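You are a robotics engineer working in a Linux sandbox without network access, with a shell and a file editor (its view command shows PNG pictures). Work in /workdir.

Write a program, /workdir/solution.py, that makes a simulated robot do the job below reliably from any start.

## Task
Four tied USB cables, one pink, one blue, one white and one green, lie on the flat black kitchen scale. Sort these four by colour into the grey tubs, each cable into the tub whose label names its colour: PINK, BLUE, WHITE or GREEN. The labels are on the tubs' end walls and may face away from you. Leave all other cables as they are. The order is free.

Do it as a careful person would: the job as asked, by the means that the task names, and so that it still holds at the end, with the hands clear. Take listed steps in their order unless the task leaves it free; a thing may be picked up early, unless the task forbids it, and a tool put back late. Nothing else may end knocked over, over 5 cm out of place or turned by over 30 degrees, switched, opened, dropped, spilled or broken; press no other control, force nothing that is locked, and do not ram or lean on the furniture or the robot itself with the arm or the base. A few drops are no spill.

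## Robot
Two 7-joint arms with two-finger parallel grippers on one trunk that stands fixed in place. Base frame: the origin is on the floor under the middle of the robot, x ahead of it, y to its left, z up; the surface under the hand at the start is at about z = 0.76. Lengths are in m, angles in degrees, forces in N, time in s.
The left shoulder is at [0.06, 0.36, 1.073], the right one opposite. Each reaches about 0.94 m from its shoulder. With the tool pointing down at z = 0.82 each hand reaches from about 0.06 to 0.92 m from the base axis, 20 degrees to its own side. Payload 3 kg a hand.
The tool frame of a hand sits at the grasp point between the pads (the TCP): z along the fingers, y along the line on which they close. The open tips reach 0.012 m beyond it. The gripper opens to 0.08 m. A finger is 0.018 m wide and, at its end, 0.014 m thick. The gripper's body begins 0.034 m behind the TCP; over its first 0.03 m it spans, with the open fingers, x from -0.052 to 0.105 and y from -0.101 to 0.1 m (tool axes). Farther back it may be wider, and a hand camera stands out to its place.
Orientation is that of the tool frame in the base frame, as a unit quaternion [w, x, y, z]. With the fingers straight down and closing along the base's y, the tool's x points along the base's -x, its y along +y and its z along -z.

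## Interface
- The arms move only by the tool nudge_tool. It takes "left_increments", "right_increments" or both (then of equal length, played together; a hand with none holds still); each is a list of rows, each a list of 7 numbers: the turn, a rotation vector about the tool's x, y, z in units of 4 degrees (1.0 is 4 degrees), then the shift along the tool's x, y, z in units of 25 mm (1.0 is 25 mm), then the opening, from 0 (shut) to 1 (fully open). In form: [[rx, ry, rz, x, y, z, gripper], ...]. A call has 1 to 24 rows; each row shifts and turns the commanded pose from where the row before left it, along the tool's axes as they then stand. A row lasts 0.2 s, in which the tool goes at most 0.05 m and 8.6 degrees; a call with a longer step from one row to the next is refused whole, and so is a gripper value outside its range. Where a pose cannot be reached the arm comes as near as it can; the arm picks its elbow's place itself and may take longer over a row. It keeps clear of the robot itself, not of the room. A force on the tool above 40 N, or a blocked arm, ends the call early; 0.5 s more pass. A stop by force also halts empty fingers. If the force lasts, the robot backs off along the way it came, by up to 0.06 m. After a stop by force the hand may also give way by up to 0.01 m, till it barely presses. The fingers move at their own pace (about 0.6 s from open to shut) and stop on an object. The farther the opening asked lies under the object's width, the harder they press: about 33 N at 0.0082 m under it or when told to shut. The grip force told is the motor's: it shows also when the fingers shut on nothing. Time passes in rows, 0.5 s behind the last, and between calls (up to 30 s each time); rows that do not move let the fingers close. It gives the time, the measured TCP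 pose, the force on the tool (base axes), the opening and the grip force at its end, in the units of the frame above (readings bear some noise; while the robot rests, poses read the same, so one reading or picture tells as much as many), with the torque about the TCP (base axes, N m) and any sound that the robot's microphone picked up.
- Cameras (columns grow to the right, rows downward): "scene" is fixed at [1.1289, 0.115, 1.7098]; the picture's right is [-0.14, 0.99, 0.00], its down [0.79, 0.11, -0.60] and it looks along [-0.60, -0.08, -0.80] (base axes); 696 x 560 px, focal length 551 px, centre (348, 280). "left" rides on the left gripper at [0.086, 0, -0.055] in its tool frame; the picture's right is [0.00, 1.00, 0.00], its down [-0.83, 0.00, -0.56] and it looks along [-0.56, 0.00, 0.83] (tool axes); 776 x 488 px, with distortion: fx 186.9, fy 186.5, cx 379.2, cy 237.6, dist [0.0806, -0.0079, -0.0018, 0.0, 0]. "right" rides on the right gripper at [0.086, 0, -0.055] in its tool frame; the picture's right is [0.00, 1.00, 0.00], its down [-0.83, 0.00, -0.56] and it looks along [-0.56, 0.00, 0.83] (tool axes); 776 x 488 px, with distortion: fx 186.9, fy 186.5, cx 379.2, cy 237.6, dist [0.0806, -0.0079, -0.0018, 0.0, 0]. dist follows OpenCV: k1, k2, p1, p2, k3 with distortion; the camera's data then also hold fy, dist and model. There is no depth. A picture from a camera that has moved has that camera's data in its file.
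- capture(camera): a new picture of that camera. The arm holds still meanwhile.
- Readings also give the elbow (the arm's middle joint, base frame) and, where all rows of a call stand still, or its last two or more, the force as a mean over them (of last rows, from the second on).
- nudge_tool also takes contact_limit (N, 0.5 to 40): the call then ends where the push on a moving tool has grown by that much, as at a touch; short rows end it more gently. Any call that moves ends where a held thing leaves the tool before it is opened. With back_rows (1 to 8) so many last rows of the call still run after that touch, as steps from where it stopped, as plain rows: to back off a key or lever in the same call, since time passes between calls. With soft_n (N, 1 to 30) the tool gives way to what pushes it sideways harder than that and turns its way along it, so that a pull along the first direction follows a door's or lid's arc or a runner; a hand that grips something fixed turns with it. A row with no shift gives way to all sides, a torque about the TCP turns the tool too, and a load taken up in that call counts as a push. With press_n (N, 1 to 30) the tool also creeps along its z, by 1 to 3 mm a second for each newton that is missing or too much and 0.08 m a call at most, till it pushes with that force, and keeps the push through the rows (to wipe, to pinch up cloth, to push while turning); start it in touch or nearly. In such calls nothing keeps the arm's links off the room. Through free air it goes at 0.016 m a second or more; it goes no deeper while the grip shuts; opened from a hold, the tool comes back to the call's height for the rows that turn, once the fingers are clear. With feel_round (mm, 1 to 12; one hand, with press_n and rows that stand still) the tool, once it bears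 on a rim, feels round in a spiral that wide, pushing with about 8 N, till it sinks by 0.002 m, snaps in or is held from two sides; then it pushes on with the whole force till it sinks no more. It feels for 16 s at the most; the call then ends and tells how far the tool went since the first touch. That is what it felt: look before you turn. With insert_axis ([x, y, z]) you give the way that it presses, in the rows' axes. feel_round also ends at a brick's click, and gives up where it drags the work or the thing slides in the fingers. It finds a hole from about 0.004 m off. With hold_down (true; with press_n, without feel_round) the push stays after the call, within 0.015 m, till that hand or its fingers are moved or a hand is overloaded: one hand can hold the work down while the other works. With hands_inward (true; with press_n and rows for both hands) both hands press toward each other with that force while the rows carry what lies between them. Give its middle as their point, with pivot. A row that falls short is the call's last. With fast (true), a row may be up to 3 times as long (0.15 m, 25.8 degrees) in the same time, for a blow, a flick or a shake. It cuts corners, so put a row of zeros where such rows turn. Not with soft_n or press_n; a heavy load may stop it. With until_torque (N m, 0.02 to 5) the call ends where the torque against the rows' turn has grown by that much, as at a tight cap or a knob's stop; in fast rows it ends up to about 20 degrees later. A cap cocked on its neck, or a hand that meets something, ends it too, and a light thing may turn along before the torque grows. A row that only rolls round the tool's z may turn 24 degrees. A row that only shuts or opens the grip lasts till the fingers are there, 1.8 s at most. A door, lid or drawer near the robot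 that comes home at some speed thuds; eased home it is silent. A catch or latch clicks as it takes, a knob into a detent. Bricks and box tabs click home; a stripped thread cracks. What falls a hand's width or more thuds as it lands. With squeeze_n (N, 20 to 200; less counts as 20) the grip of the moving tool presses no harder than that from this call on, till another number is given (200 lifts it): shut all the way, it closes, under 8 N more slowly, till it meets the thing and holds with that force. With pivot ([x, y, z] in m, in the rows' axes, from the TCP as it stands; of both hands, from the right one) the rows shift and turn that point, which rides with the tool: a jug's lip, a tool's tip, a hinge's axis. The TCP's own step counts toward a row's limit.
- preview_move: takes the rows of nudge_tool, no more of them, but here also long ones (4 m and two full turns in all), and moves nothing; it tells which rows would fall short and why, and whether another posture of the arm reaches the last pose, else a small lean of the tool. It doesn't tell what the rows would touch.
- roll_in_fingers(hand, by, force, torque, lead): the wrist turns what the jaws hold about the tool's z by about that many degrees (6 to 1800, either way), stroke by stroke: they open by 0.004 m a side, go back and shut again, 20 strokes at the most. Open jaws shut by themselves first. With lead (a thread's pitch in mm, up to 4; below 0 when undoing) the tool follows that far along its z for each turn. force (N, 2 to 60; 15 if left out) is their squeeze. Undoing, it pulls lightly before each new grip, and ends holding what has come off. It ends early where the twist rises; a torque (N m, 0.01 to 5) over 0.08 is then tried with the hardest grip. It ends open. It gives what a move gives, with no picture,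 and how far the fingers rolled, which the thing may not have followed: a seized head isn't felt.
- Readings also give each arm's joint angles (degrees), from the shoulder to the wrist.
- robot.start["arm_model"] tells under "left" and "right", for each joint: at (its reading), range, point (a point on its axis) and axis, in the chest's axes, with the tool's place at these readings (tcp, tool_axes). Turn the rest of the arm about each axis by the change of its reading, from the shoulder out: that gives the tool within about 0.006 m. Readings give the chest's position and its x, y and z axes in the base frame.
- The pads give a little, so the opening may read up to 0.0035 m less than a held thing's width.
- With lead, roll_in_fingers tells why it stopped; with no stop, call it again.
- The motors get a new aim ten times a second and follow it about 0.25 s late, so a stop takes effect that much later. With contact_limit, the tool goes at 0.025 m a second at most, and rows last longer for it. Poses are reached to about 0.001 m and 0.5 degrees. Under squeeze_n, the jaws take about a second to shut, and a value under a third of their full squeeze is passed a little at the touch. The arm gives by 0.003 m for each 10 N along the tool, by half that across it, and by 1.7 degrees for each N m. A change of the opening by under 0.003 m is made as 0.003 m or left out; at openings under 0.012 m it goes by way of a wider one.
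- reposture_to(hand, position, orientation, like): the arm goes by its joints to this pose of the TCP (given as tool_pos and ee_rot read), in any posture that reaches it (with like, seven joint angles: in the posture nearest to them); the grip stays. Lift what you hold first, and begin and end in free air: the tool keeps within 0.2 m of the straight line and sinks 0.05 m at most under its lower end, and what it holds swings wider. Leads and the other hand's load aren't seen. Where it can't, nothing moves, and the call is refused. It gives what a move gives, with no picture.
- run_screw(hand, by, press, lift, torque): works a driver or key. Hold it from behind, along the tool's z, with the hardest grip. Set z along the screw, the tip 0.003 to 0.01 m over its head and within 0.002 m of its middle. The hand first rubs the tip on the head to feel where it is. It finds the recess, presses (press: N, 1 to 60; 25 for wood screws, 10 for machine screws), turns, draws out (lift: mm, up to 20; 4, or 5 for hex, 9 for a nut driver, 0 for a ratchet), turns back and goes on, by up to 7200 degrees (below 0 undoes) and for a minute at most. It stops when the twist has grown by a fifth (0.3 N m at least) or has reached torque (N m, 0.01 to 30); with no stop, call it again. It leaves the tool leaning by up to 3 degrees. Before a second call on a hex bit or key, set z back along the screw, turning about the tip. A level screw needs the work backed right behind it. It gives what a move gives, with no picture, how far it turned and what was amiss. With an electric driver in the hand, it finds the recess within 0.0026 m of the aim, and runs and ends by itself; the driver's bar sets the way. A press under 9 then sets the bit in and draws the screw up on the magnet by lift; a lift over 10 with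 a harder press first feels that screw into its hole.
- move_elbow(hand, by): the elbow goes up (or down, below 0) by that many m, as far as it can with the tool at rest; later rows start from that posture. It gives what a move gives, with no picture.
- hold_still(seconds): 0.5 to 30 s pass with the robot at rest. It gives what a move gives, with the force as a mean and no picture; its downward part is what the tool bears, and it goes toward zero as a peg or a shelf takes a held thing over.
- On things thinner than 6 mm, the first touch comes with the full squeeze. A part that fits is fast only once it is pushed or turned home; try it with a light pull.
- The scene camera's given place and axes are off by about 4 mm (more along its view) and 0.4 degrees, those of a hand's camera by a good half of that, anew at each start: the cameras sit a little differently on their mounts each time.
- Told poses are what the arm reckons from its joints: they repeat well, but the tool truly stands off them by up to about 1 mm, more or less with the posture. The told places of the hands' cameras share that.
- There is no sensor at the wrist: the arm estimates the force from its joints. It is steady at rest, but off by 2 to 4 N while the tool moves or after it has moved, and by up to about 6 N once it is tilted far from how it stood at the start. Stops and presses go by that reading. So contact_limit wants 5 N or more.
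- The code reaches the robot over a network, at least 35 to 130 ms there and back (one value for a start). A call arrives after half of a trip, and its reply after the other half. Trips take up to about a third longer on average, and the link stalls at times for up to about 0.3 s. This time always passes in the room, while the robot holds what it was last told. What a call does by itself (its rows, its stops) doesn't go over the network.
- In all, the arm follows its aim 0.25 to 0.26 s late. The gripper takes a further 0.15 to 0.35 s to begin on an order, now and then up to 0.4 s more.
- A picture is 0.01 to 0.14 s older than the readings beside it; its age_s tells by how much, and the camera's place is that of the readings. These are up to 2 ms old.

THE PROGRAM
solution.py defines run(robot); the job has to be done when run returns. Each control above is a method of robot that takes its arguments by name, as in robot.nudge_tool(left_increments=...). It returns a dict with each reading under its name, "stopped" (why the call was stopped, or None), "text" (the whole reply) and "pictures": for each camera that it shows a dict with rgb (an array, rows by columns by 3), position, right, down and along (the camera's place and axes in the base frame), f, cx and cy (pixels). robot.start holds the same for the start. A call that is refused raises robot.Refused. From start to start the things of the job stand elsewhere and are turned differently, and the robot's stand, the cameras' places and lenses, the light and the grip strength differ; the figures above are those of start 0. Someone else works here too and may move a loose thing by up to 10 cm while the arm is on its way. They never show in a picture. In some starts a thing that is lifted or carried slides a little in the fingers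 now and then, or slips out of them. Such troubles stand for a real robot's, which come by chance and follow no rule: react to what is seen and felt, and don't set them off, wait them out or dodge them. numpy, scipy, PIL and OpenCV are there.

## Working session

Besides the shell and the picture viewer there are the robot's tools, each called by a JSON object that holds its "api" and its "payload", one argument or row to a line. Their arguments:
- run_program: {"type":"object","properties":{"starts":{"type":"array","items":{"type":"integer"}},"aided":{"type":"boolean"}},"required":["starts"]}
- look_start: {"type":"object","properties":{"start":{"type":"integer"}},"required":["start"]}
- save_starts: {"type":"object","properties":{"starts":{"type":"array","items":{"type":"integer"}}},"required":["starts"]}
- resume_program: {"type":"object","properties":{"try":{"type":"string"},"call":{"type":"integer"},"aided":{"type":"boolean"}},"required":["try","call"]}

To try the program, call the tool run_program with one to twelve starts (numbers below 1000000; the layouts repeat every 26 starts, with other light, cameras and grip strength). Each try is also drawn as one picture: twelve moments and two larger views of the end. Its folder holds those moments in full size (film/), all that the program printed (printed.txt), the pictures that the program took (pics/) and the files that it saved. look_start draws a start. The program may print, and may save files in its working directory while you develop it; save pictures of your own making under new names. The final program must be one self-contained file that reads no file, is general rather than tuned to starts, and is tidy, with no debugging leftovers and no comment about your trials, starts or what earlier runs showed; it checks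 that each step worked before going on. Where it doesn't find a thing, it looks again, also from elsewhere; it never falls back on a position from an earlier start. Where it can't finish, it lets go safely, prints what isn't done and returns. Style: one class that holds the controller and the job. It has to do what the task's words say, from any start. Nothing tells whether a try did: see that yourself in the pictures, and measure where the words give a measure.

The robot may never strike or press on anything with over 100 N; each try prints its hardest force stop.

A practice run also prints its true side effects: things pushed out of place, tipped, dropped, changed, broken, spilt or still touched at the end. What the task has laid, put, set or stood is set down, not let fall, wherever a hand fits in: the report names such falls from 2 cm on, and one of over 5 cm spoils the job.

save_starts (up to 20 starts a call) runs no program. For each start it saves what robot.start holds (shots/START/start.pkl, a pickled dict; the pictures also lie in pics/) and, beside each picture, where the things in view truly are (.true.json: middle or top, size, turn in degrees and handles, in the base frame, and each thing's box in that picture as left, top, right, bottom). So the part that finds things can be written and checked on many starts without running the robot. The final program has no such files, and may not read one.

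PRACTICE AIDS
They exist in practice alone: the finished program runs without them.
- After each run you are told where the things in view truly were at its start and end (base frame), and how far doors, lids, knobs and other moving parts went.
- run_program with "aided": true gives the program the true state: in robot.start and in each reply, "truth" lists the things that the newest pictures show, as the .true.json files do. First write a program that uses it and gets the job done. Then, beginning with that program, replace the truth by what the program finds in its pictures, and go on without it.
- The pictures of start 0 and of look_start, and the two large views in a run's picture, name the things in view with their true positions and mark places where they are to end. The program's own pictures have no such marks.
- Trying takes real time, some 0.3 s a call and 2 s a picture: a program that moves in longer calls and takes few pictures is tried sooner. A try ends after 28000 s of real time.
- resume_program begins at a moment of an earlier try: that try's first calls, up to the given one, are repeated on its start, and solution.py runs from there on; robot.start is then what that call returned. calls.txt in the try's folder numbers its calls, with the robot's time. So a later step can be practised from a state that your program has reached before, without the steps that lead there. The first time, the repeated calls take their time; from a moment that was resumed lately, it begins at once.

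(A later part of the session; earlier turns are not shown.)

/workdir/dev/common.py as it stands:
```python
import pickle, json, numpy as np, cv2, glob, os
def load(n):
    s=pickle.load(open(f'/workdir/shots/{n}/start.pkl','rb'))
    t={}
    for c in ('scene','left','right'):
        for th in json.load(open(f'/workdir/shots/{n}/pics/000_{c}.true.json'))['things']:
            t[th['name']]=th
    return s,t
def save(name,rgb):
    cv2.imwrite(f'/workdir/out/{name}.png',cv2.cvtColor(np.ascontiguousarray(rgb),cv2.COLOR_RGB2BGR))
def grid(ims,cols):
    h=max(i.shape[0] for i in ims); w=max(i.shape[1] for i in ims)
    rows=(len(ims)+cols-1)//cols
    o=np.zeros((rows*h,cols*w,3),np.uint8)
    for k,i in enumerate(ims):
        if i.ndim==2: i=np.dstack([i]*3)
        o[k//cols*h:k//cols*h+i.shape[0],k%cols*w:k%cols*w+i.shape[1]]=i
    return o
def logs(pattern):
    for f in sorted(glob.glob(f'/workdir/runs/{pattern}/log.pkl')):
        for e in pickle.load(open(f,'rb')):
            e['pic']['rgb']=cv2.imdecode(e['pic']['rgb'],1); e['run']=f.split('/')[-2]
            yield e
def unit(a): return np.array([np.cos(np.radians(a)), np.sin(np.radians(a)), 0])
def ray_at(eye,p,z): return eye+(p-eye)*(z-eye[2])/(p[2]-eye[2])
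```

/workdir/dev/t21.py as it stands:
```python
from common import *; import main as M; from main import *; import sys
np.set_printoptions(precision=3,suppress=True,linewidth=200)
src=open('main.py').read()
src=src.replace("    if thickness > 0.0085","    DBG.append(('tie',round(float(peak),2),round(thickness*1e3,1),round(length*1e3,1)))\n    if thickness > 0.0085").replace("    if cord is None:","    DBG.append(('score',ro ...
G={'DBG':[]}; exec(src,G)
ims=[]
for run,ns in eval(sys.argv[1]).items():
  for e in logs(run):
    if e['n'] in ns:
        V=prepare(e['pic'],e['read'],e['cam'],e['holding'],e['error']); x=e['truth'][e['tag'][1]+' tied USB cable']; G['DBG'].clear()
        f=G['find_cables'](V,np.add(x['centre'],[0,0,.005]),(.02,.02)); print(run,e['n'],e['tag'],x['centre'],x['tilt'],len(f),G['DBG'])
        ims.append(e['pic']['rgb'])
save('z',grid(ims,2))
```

{"api": "run_program", "payload": {
  "starts": [0,1,2,3],
  "aided": true
}}

```text
start 0: the program ran to its end; ended at 245 s after 216 calls; force stops 0; side effects: none; picture: runs/008_start0/film.png
truly, at the start (base frame, m): pink tied USB cable middle [0.545, 0.001, 0.786], turned -90.0 degrees; tub marked PINK middle [0.652, 0.415, 0.782], turned 59.0 degrees; blue tied USB cable middle [0.6, 0.0, 0.785], turned -90.0 degrees; tub marked BLUE middle [0.65, 0.234, 0.782], turned 176.0 degrees; white tied USB cable middle [0.656, 0.001, 0.785], turned -90.0 degrees; tub marked WHITE middle [0.665, -0.202, 0.782], turned -106.0 degrees; green tied USB cable middle [0.711, 0.0, 0.785], turned -90.0 degrees; tub marked GREEN middle [0.617, -0.366, 0.782], turned 5.0 degrees; kitchen scale tare button middle [0.544, -0.055, 0.779], slid to -0.0 (shut 0.0, open 0.002); kitchen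 scale middle [0.63, 0.0, 0.769], turned -90.0 degrees; copper wool tip cleaner middle [0.82, 0.193, 0.776], turned -90.0 degrees; holder jaw middle [0.854, 0.267, 0.776], slid to -0.0 (shut 0.0, open 0.03); circuit board holder middle [0.855, 0.267, 0.769], turned -112.0 degrees; lamp shade middle [1.025, 0.288, 0.984], turned to -0.0 degrees (shut -25.0, open 35.0); rosin dish middle [0.862, 0.323, 0.763], turned -90.0 degrees
truly, at the end (base frame, m): pink tied USB cable middle [0.653, 0.417, 0.771], turned -31.0 degrees; tub marked PINK middle [0.652, 0.415, 0.782], turned 59.0 degrees; blue tied USB cable middle [0.648, 0.234, 0.771], turned -95.0 degrees; tub marked BLUE middle [0.65, 0.234, 0.782], turned 176.0 degrees; white tied USB cable middle [0.661, -0.204, 0.771], turned -17.0 degrees; tub marked WHITE middle [0.665, -0.202, 0.782], turned -106.0 degrees; green tied USB cable middle [0.727, -0.114, 0.767], turned -153.0 degrees; tub marked GREEN middle [0.617, -0.366, 0.782], turned 5.0 degrees
truly, parts that move: kitchen scale tare button slides from 0 (shut) to 2 (open) mm: -0 at the start, -0 to -0 on the way, -0 at the end; holder jaw slides from 0 (shut) to 30 (open) mm: -0 at the start, -0 to -0 on the way, -0 at the end; lamp shade turns from -25 (shut) to 35 (open) degrees: -0 at the start, -0 to -0 on the way, -0 at the end
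Not done: the green cable is not seen lying in its tub.
#17 t=31 ('overtub', 'pink') !! DROP 4 [0.6051 0.2258 0.8489]
#18 t=32 ('overtub', 'pink') !! over False 0 0.0 (array([-0.1581, -0.1705,  0.0635]), 1)
#24 t=38 ('locate', 'pink') !! locate True 3 [0.5458 0.1527 0.7725] -112 ([0.548, 0.152, 0.767], -112.0, 180)
#51 t=70 ('overtub', 'blue') !! DROP 2 [0.6345 0.1558 0.8488]
#52 t=72 ('overtub', 'blue') !! over False 0 0.0 (array([-0.1571, -0.0287,  0.0637]), 0)
#62 t=77 ('locate', 'blue') !! locate True 5 [0.6245 0.1046 0.7875] -82 ([0.622, 0.102, 0.781], -83.0, 14)
#91 t=114 ('overtub', 'green') !! DROP 1 [ 0.6837 -0.1088  0.8481]
#92 t=115 ('overtub', 'green') !! over False 0 0.0 (array([-0.1077, -0.0317,  0.063 ]), 0)
#98 t=121 ('locate', 'green') !! locate True 3 [ 0.7266 -0.1174  0.773 ] -153 ([0.727, -0.114, 0.767], -153.0, 0)
#101 t=125 ('pick', 'green') !! pick None 0.04
#108 t=132 ('pick', 'green') !! pick None 0.04
#115 t=139 ('pick', 'green') !! pick None 0.04
#122 t=146 ('pick', 'green') !! pick None 0.04
#136 t=159 ('overtub', 'white') !! DROP 1 [ 0.6613 -0.055   0.8487]
#137 t=161 ('overtub', 'white') !! over False 0 0.0 (array([-0.0532, -0.0141,  0.0637]), 0)
#145 t=165 ('locate', 'white') !! locate True 4 [ 0.6651 -0.0388  0.7911] -85 ([0.664, -0.037, 0.785], -85.0, 0)
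#172 t=198 ('pick', 'green') !! pick None 0.0397
#179 t=204 ('pick', 'green') !! pick None 0.0397
#186 t=212 ('pick', 'green') !! pick None 0.0397
#193 t=218 ('pick', 'green') !! pick None 0.0397
#200 t=227 ('pick', 'green') !! pick None 0.0397
calls 216 pics 63 t 245.0

start 1: the program ran to its end; ended at 573 s after 574 calls; force stops 0; side effects: tub white was pushed out of place; picture: runs/008_start1/film.png
truly, at the start (base frame, m): pink tied USB cable middle [0.545, 0.001, 0.786], turned -90.0 degrees; tub marked PINK middle [0.625, 0.365, 0.782], turned 14.0 degrees; blue tied USB cable middle [0.6, 0.0, 0.785], turned -90.0 degrees; tub marked BLUE middle [0.657, 0.181, 0.782], turned 8.0 degrees; white tied USB cable middle [0.656, 0.001, 0.785], turned -90.0 degrees; tub marked WHITE middle [0.65, -0.18, 0.782], turned -90.0 degrees; green tied USB cable middle [0.715, -0.011, 0.785], turned -82.0 degrees; tub marked GREEN middle [0.689, -0.352, 0.782], turned 115.0 degrees; kitchen scale middle [0.63, 0.0, 0.769], turned -90.0 degrees; copper wool tip cleaner middle [0.82, 0.193, 0.776], turned -90.0 degrees; kitchen scale tare button middle [0.544, -0.055, 0.779], slid to -0.0 (shut 0.0, open 0.002); green wide USB plug middle [0.791, 0.045, 0.763], turned 114.0 degrees; holder jaw middle [0.854, 0.268, 0.776], slid to -0.0 (shut 0.0, open 0.03); circuit board holder middle [0.855, 0.267, 0.769], turned -112.0 degrees; rosin dish middle [0.861, 0.323, 0.763], turned -90.0 degrees; green small USB plug middle [0.787, -0.034, 0.764], turned -122.0 degrees
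truly, at the end (base frame, m): pink tied USB cable middle [0.623, 0.365, 0.771], turned -75.0 degrees; tub marked PINK middle [0.625, 0.365, 0.782], turned 14.0 degrees; blue tied USB cable middle [0.643, 0.158, 0.791], turned -80.0 degrees; tub marked BLUE middle [0.67, 0.179, 0.782], turned 9.0 degrees; white tied USB cable middle [0.658, -0.149, 0.767], turned 9.0 degrees; tub marked WHITE middle [0.652, -0.218, 0.805], turned -84.0 degrees; green tied USB cable middle [0.701, -0.252, 0.78], turned -159.0 degrees; tub marked GREEN middle [0.69, -0.353, 0.782], turned 115.0 degrees
truly, parts that move: kitchen scale tare button slides from 0 (shut) to 2 (open) mm: -0 at the start, -0 to -0 on the way, -0 at the end; holder jaw slides from 0 (shut) to 30 (open) mm: -0 at the start, -0 to -0 on the way, -0 at the end; lamp shade turns from -25 (shut) to 35 (open) degrees: -0 at the start, -0 to -0 on the way, -0 at the end
78 ('overtub', 'white') !! tub tub marked WHITE False 0.0595 -51.0
#485 t=481 ('overtub', 'white') !! moved tub marked WHITE [0.602, -0.198, 0.958] -140.0 [0.654, -0.229, 0.841] -89.0
#485 t=481 ('overtub', 'white') !! tub tub marked WHITE False 0.056 0.0
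#487 t=482 ('overtub', 'white') !! moved tub marked WHITE [0.654, -0.229, 0.841] -89.0 [0.68, -0.231, 0.957] -89.0
#487 t=482 ('overtub', 'white') !! tub tub marked WHITE False 0.0628 0.0
#489 t=485 ('overtub', 'white') !! moved tub marked WHITE [0.68, -0.231, 0.957] -89.0 [0.719, -0.17, 0.957] -20.0
#489 t=485 ('overtub', 'white') !! tub tub marked WHITE False 0.0631 69.0
#491 t=489 ('overtub', 'white') !! moved tub marked WHITE [0.719, -0.17, 0.957] -20.0 [0.602, -0.197, 0.957] -140.0
#491 t=489 ('overtub', 'white') !! tub tub marked WHITE False 0.0591 -51.0
#493 t=491 ('overtub', 'white') !! moved tub marked WHITE [0.602, -0.197, 0.957] -140.0 [0.655, -0.23, 0.841] -89.0
#493 t=491 ('overtub', 'white') !! tub tub marked WHITE False 0.057 0.0
#495 t=493 ('overtub', 'white') !! moved tub marked WHITE [0.655, -0.23, 0.841] -89.0 [0.68, -0.23, 0.957] -90.0
#495 t=493 ('overtub', 'white') !! tub tub marked WHITE False 0.0618 -1.0
#497 t=496 ('overtub', 'white') !! moved tub marked WHITE [0.68, -0.23, 0.957] -90.0 [0.719, -0.169, 0.958] -20.0
#497 t=496 ('overtub', 'white') !! tub tub marked WHITE False 0.0631 69.0
#499 t=500 ('overtub', 'white') !! moved tub marked WHITE [0.719, -0.169, 0.958] -20.0 [0.601, -0.197, 0.957] -140.0
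#499 t=500 ('overtub', 'white') !! tub tub marked WHITE False 0.06 -51.0
#500 t=502 ('overtub', 'white') !! over True 32 0.0151 (array([ 0.0094,  0.0133, -0.1037]), 89)
#507 t=512 ('locate', 'white') !! moved tub marked WHITE [0.601, -0.197, 0.957] -140.0 [0.652, -0.218, 0.805] -84.0
#513 t=515 ('locate', 'white') !! locate True 4 [ 0.6591 -0.1471  0.7728] -170 ([0.658, -0.149, 0.767], 9.0, 0)
#513 t=515 ('locate', 'white') !! tub tub marked WHITE False 0.0452 5.0
#517 t=518 ('locate', 'white') !! tub tub marked WHITE False 0.0452 5.0
#529 t=530 ('locate', 'green') !! search False [ 0.6979 -0.2481  0.7892]
#529 t=530 ('locate', 'green') !! locate False 7 [ 0.6979 -0.2481  0.7892] -157 ([0.701, -0.252, 0.78], -159.0, 90)
#536 t=539 ('pick', 'blue') !! pick None 0.0397
#543 t=545 ('pick', 'blue') !! pick None 0.0397
#550 t=551 ('pick', 'blue') !! pick None 0.0397
#557 t=557 ('pick', 'blue') !! pick None 0.0397
#564 t=563 ('pick', 'blue') !! pick None 0.0397
calls 574 pics 190 t 572.9

start 2: the program ran to its end; ended at 289 s after 279 calls; force stops 0; side effects: none; picture: runs/008_start2/film.png
truly, at the start (base frame, m): pink tied USB cable middle [0.545, 0.001, 0.786], turned -90.0 degrees; tub marked PINK middle [0.678, 0.369, 0.782], turned 55.0 degrees; blue tied USB cable middle [0.6, 0.0, 0.785], turned -90.0 degrees; tub marked BLUE middle [0.65, 0.18, 0.782], turned -90.0 degrees; white tied USB cable middle [0.656, 0.001, 0.785], turned -90.0 degrees; tub marked WHITE middle [0.65, -0.18, 0.782], turned -90.0 degrees; green tied USB cable middle [0.711, 0.0, 0.785], turned -90.0 degrees; tub marked GREEN middle [0.636, -0.342, 0.782], turned -104.0 degrees; kitchen scale tare button middle [0.544, -0.055, 0.779], slid to -0.0 (shut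 0.0, open 0.002); kitchen scale middle [0.63, 0.0, 0.769], turned -90.0 degrees
truly, at the end (base frame, m): pink tied USB cable middle [0.65, 0.287, 0.767], turned -52.0 degrees; tub marked PINK middle [0.68, 0.368, 0.782], turned 55.0 degrees; blue tied USB cable middle [0.646, 0.175, 0.771], turned -175.0 degrees; tub marked BLUE middle [0.65, 0.18, 0.782], turned -90.0 degrees; white tied USB cable middle [0.656, -0.176, 0.771], turned 179.0 degrees; tub marked WHITE middle [0.655, -0.177, 0.782], turned -90.0 degrees; green tied USB cable middle [0.65, -0.253, 0.767], turned -1.0 degrees; tub marked GREEN middle [0.636, -0.343, 0.782], turned -104.0 degrees
truly, parts that move: kitchen scale tare button slides from 0 (shut) to 2 (open) mm: -0 at the start, -0 to -0 on the way, -0 at the end; holder jaw slides from 0 (shut) to 30 (open) mm: -0 at the start, -0 to -0 on the way, -0 at the end
 !! over False 0 0.0 (array([-0.1351, -0.2821,  0.0634]), 1)
#19 t=31 ('pick', 'pink') !! pick None 0.0402
#31 t=38 ('locate', 'pink') !! locate True 6 [0.6544 0.2876 0.7726] -52 ([0.65, 0.287, 0.767], -52.0, 0)
#34 t=42 ('pick', 'pink') !! pick None 0.0402
#54 t=56 ('locate', 'pink') !! search True [0.6566 0.2898 0.7726]
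#58 t=60 ('locate', 'pink') !! locate True 12 [0.655  0.2873 0.7715] -50 ([0.65, 0.287, 0.767], -52.0, 0)
#61 t=64 ('pick', 'pink') !! pick None 0.0402
#65 t=67 ('locate', 'pink') !! search True [0.656  0.2889 0.7715]
#69 t=71 ('locate', 'pink') !! locate True 4 [0.6547 0.2881 0.7726] -49 ([0.65, 0.287, 0.767], -52.0, 0)
#72 t=75 ('pick', 'pink') !! pick None 0.0402
#80 t=80 ('locate', 'pink') !! locate True 4 [0.6547 0.2878 0.7728] -51 ([0.65, 0.287, 0.767], -52.0, 0)
#90 t=94 ('overtub', 'blue') !! DROP 10 [0.6475 0.1799 0.8493]
#91 t=96 ('overtub', 'blue') !! over False 0 0.0 (array([-0.0471,  0.1799,  0.0648]), 0)
#107 t=121 ('overtub', 'green') !! DROP 7 [ 0.642  -0.3078  0.8495]
#108 t=122 ('overtub', 'green') !! over False 0 0.0 (array([-0.0528, -0.3108,  0.065 ]), 0)
#114 t=127 ('locate', 'green') !! locate True 3 [ 0.6497 -0.2527  0.7722] 179 ([0.65, -0.253, 0.767], -1.0, 0)
#117 t=131 ('pick', 'green') !! pick None 0.0402
#124 t=137 ('pick', 'green') !! pick None 0.0402
#131 t=143 ('pick', 'green') !! pick None 0.0402
#138 t=149 ('pick', 'green') !! pick None 0.0402
#152 t=166 ('overtub', 'white') !! DROP 3 [ 0.6547 -0.0691  0.8489]
#153 t=168 ('overtub', 'white') !! over False 0 0.0 (array([-0.0584,  0.0387,  0.064 ]), 0)
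#161 t=173 ('locate', 'white') !! locate True 4 [ 0.6562 -0.0605  0.7903] -121 ([0.655, -0.058, 0.785], -121.0, 0)
#188 t=202 ('pick', 'green') !! pick None 0.0398
#195 t=208 ('pick', 'green') !! pick None 0.0398
#202 t=214 ('pick', 'green') !! pick None 0.0398
#209 t=220 ('pick', 'green') !! pick None 0.0398
#216 t=226 ('pick', 'green') !! pick None 0.0398
#230 t=242 ('locate', 'pink') !! search True [0.656  0.2896 0.7728]
#250 t=257 ('locate', 'pink') !! locate True 12 [0.6545 0.2882 0.7729] -51 ([0.65, 0.287, 0.767], -52.0, 0)
#253 t=261 ('pick', 'pink') !! pick None 0.0402
#265 t=270 ('locate', 'pink') !! search True [0.6564 0.2897 0.7729]
#269 t=275 ('locate', 'pink') !! search True [0.6555 0.2889 0.7729]
#273 t=280 ('locate', 'pink') !! search True [0.6567 0.29   0.7729]
#277 t=285 ('locate', 'pink') !! locate False 12 [0.6567 0.2899 0.7729] -49 ([0.65, 0.287, 0.767], -52.0, 0)
calls 279 pics 97 t 288.9

start 3: the program ran to its end; ended at 302 s after 300 calls; force stops 0; side effects: none; picture: runs/008_start3/film.png
truly, at the start (base frame, m): pink tied USB cable middle [0.545, -0.049, 0.786], turned -90.0 degrees; tub marked PINK middle [0.642, 0.305, 0.782], turned -72.0 degrees; blue tied USB cable middle [0.6, -0.05, 0.785], turned -90.0 degrees; tub marked BLUE middle [0.654, 0.152, 0.782], turned 97.0 degrees; white tied USB cable middle [0.656, -0.049, 0.785], turned -90.0 degrees; tub marked WHITE middle [0.682, -0.24, 0.782], turned -80.0 degrees; green tied USB cable middle [0.711, -0.05, 0.785], turned -90.0 degrees; tub marked GREEN middle [0.65, -0.38, 0.782], turned -90.0 degrees; copper wool tip cleaner middle [0.82, 0.143, 0.776], turned -90.0 degrees; kitchen scale tare button middle [0.544, -0.105, 0.779], slid to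 -0.0 (shut 0.0, open 0.002); holder jaw middle [0.854, 0.217, 0.776], slid to -0.0 (shut 0.0, open 0.03); circuit board holder middle [0.855, 0.217, 0.769], turned -112.0 degrees; rosin dish middle [0.861, 0.273, 0.763], turned -90.0 degrees; kitchen scale middle [0.63, -0.05, 0.769], turned -90.0 degrees; lamp shade middle [1.025, 0.238, 0.984], turned to -0.0 degrees (shut -25.0, open 35.0); green wide USB plug middle [0.791, -0.005, 0.763], turned 114.0 degrees
truly, at the end (base frame, m): pink tied USB cable middle [0.652, 0.225, 0.767], turned -164.0 degrees; tub marked PINK middle [0.646, 0.305, 0.782], turned -72.0 degrees; blue tied USB cable middle [0.616, 0.064, 0.767], turned 177.0 degrees; tub marked BLUE middle [0.658, 0.143, 0.782], turned 97.0 degrees; white tied USB cable middle [0.684, -0.238, 0.771], turned -172.0 degrees; tub marked WHITE middle [0.685, -0.241, 0.782], turned -80.0 degrees; green tied USB cable middle [0.71, -0.157, 0.767], turned 0.0 degrees; tub marked GREEN middle [0.65, -0.38, 0.782], turned -90.0 degrees; kitchen scale tare button middle [0.544, -0.105, 0.779], slid to -0.0 (shut 0.0, open 0.002)
truly, parts that move: kitchen scale tare button slides from 0 (shut) to 2 (open) mm: -0 at the start, -0 to -0 on the way, -0 at the end; holder jaw slides from 0 (shut) to 30 (open) mm: -0 at the start, -0 to -0 on the way, -0 at the end; lamp shade turns from -25 (shut) to 35 (open) degrees: -0 at the start, -0 to -0 on the way, -0 at the end
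), 1)
#14 t=26 ('locate', 'pink') !! moved tub marked BLUE [0.654, 0.152, 0.782] 97.0 [0.655, 0.146, 0.782] 97.0
#18 t=28 ('locate', 'pink') !! locate True 3 [0.6489 0.2274 0.7707] -163 ([0.652, 0.225, 0.767], -164.0, 180)
#21 t=32 ('pick', 'pink') !! pick None 0.04
#25 t=34 ('locate', 'pink') !! tub tub marked PINK False 0.002 0.0
#28 t=38 ('pick', 'pink') !! pick None 0.04
#32 t=40 ('locate', 'pink') !! tub tub marked PINK False 0.0022 0.0
#35 t=44 ('pick', 'pink') !! pick None 0.04
#39 t=47 ('locate', 'pink') !! tub tub marked PINK False 0.0032 0.0
#42 t=50 ('pick', 'pink') !! pick None 0.04
#57 t=67 ('overtub', 'blue') !! DROP 3 [0.6239 0.0347 0.8496]
#58 t=69 ('overtub', 'blue') !! over False 0 0.0 (array([-0.083 ,  0.029 ,  0.0646]), 0)
#64 t=73 ('locate', 'blue') !! locate True 3 [0.6153 0.0624 0.7723] 178 ([0.616, 0.064, 0.767], 177.0, 0)
#67 t=77 ('pick', 'blue') !! pick None 0.04
#74 t=83 ('pick', 'blue') !! pick None 0.04
#81 t=88 ('pick', 'blue') !! pick None 0.04
#88 t=94 ('pick', 'blue') !! pick None 0.04
#105 t=118 ('overtub', 'green') !! DROP 3 [ 0.6849 -0.186   0.848 ]
#106 t=120 ('overtub', 'green') !! over False 0 0.0 (array([-0.093 , -0.1025,  0.0631]), 0)
#112 t=126 ('locate', 'green') !! locate True 3 [ 0.71   -0.1569  0.7713] 180 ([0.71, -0.157, 0.767], 0.0, 180)
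#115 t=129 ('pick', 'green') !! pick None 0.04
#122 t=135 ('pick', 'green') !! pick None 0.04
#129 t=142 ('pick', 'green') !! pick None 0.04
#136 t=148 ('pick', 'green') !! pick None 0.04
#150 t=164 ('overtub', 'white') !! DROP 1 [ 0.6637 -0.1017  0.8474]
#151 t=166 ('overtub', 'white') !! over False 0 0.0 (array([-0.0461,  0.0269,  0.0624]), 0)
#159 t=172 ('locate', 'white') !! locate True 4 [ 0.6611 -0.0855  0.7902] -105 ([0.66, -0.084, 0.785], -105.0, 0)
#186 t=203 ('pick', 'green') !! pick None 0.0403
#193 t=209 ('pick', 'green') !! pick None 0.0403
#200 t=215 ('pick', 'green') !! pick None 0.0403
#207 t=221 ('pick', 'green') !! pick None 0.0403
#214 t=227 ('pick', 'green') !! pick None 0.0403
#227 t=241 ('pick', 'blue') !! pick None 0.04
#234 t=247 ('pick', 'blue') !! pick None 0.04
#241 t=252 ('pick', 'blue') !! pick None 0.04
#248 t=258 ('pick', 'blue') !! pick None 0.04
#255 t=264 ('pick', 'blue') !! pick None 0.04
#266 t=272 ('pick', 'pink') !! pick None 0.04
#273 t=278 ('pick', 'pink') !! pick None 0.04
#280 t=285 ('pick', 'pink') !! pick None 0.04
#287 t=291 ('pick', 'pink') !! pick None 0.04
#294 t=297 ('pick', 'pink') !! pick None 0.04
calls 300 pics 87 t 302.3
```

```bash
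cd /workdir/dev; grep -n '!!' ../runs/008_start1/trace.txt | head -24 | cut -c1-170; python3 t21.py "{'008_start0':(96,),'008_start2':(13,112,),'008_start3':(16,62,110)}" | cut -c1-250; sed -n '8,16p' ../runs/008_start2/calls.txt
```

```text
11:#11 t=21 ('overtub', 'pink') !! DROP 2 [0.5791 0.1457 0.8486]
12:#12 t=23 ('overtub', 'pink') !! over False 0 0.0 (array([-0.1405, -0.0481,  0.063 ]), 1)
17:#20 t=28 ('locate', 'pink') !! locate True 4 [0.5774 0.1295 0.7826] -86 ([0.574, 0.13, 0.777], -86.0, 10)
22:#23 t=31 ('pick', 'pink') !! pick None 0.0399
30:#30 t=36 ('pick', 'pink') !! pick None 0.0399
38:#37 t=42 ('pick', 'pink') !! pick None 0.0399
46:#44 t=48 ('pick', 'pink') !! pick None 0.0399
57:#58 t=61 ('overtub', 'blue') !! DROP 3 [0.6564 0.1814 0.8487]
58:#59 t=63 ('overtub', 'blue') !! over False 0 0.0 (array([-0.1719, -0.0801,  0.0645]), 0)
64:#69 t=68 ('locate', 'blue') !! locate True 5 [0.64   0.159  0.7969] -81 ([0.637, 0.158, 0.791], -81.0, 22)
70:#72 t=72 ('pick', 'blue') !! pick None 0.0399
79:#79 t=78 ('pick', 'blue') !! pick None 0.0399
88:#86 t=84 ('pick', 'blue') !! pick None 0.0399
97:#93 t=91 ('pick', 'blue') !! pick None 0.0399
111:#109 t=112 ('overtub', 'green') !! DROP 6 [ 0.6934 -0.2837  0.8478]
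112:#110 t=114 ('overtub', 'green') !! over False 0 0.0 (array([-0.1903,  0.1969,  0.0618]), 0)
114:#112 t=115 ('locate', 'green') !! moved tub marked WHITE [0.65, -0.18, 0.782] -90.0 [0.651, -0.177, 0.782] -89.0
119:#120 t=121 ('locate', 'green') !! locate True 5 [ 0.6978 -0.2482  0.7895] -159 ([0.698, -0.247, 0.78], -158.0, 90)
124:#123 t=124 ('pick', 'green') !! pick None 0.0399
132:#130 t=130 ('pick', 'green') !! pick None 0.0399
140:#137 t=135 ('pick', 'green') !! pick None 0.0399
148:#144 t=141 ('pick', 'green') !! pick None 0.0399
159:#158 t=158 ('overtub', 'white') !! DROP 6 [ 0.6537 -0.112   0.8487]
160:#159 t=159 ('overtub', 'white') !! over False 0 0.0 (array([-0.0604, -0.0957,  0.0636]), 0)
008_start0 96 ('locate', 'green') [0.727, -0.114, 0.767] 0 1 [('tie', 1.2, np.float64(3.1), np.float64(16.5)), ('score', 1.5), ('green', array([-0.24, -0.08], dtype=float32), 0.01, 0.78)]
008_start2 112 ('locate', 'green') [0.65, -0.253, 0.767] 0 1 [('tie', 1.09, np.float64(3.1), np.float64(15.4)), ('score', 1.45), ('green', array([-0.23 , -0.073], dtype=float32), 0.007, 0.21)]
008_start3 16 ('locate', 'pink') [0.652, 0.225, 0.767] 180 1 [('tie', 1.15, np.float64(3.2), np.float64(15.5)), ('score', 1.58), ('pink', array([0.205, 0.065], dtype=float32), 0.008, 0.4)]
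008_start3 62 ('locate', 'blue') [0.616, 0.064, 0.767] 0 1 [('tie', 1.17, np.float64(2.7), np.float64(15.9)), ('score', 1.59), ('blue', array([-0.045,  0.149], dtype=float32), 0.005, 0.55)]
008_start3 110 ('locate', 'green') [0.71, -0.157, 0.767] 180 1 [('tie', 1.05, np.float64(3.4), np.float64(15.6)), ('score', 1.51), ('green', array([-0.236, -0.079], dtype=float32), 0.007, 0.41)]
8 17.2 s nudge_tool
9 18.4 s nudge_tool
10 21.1 s nudge_tool
11 22.5 s nudge_tool
12 24.2 s hold_still
13 25.3 s nudge_tool
14 25.4 s capture
15 26.9 s nudge_tool
16 27.0 s capture
```

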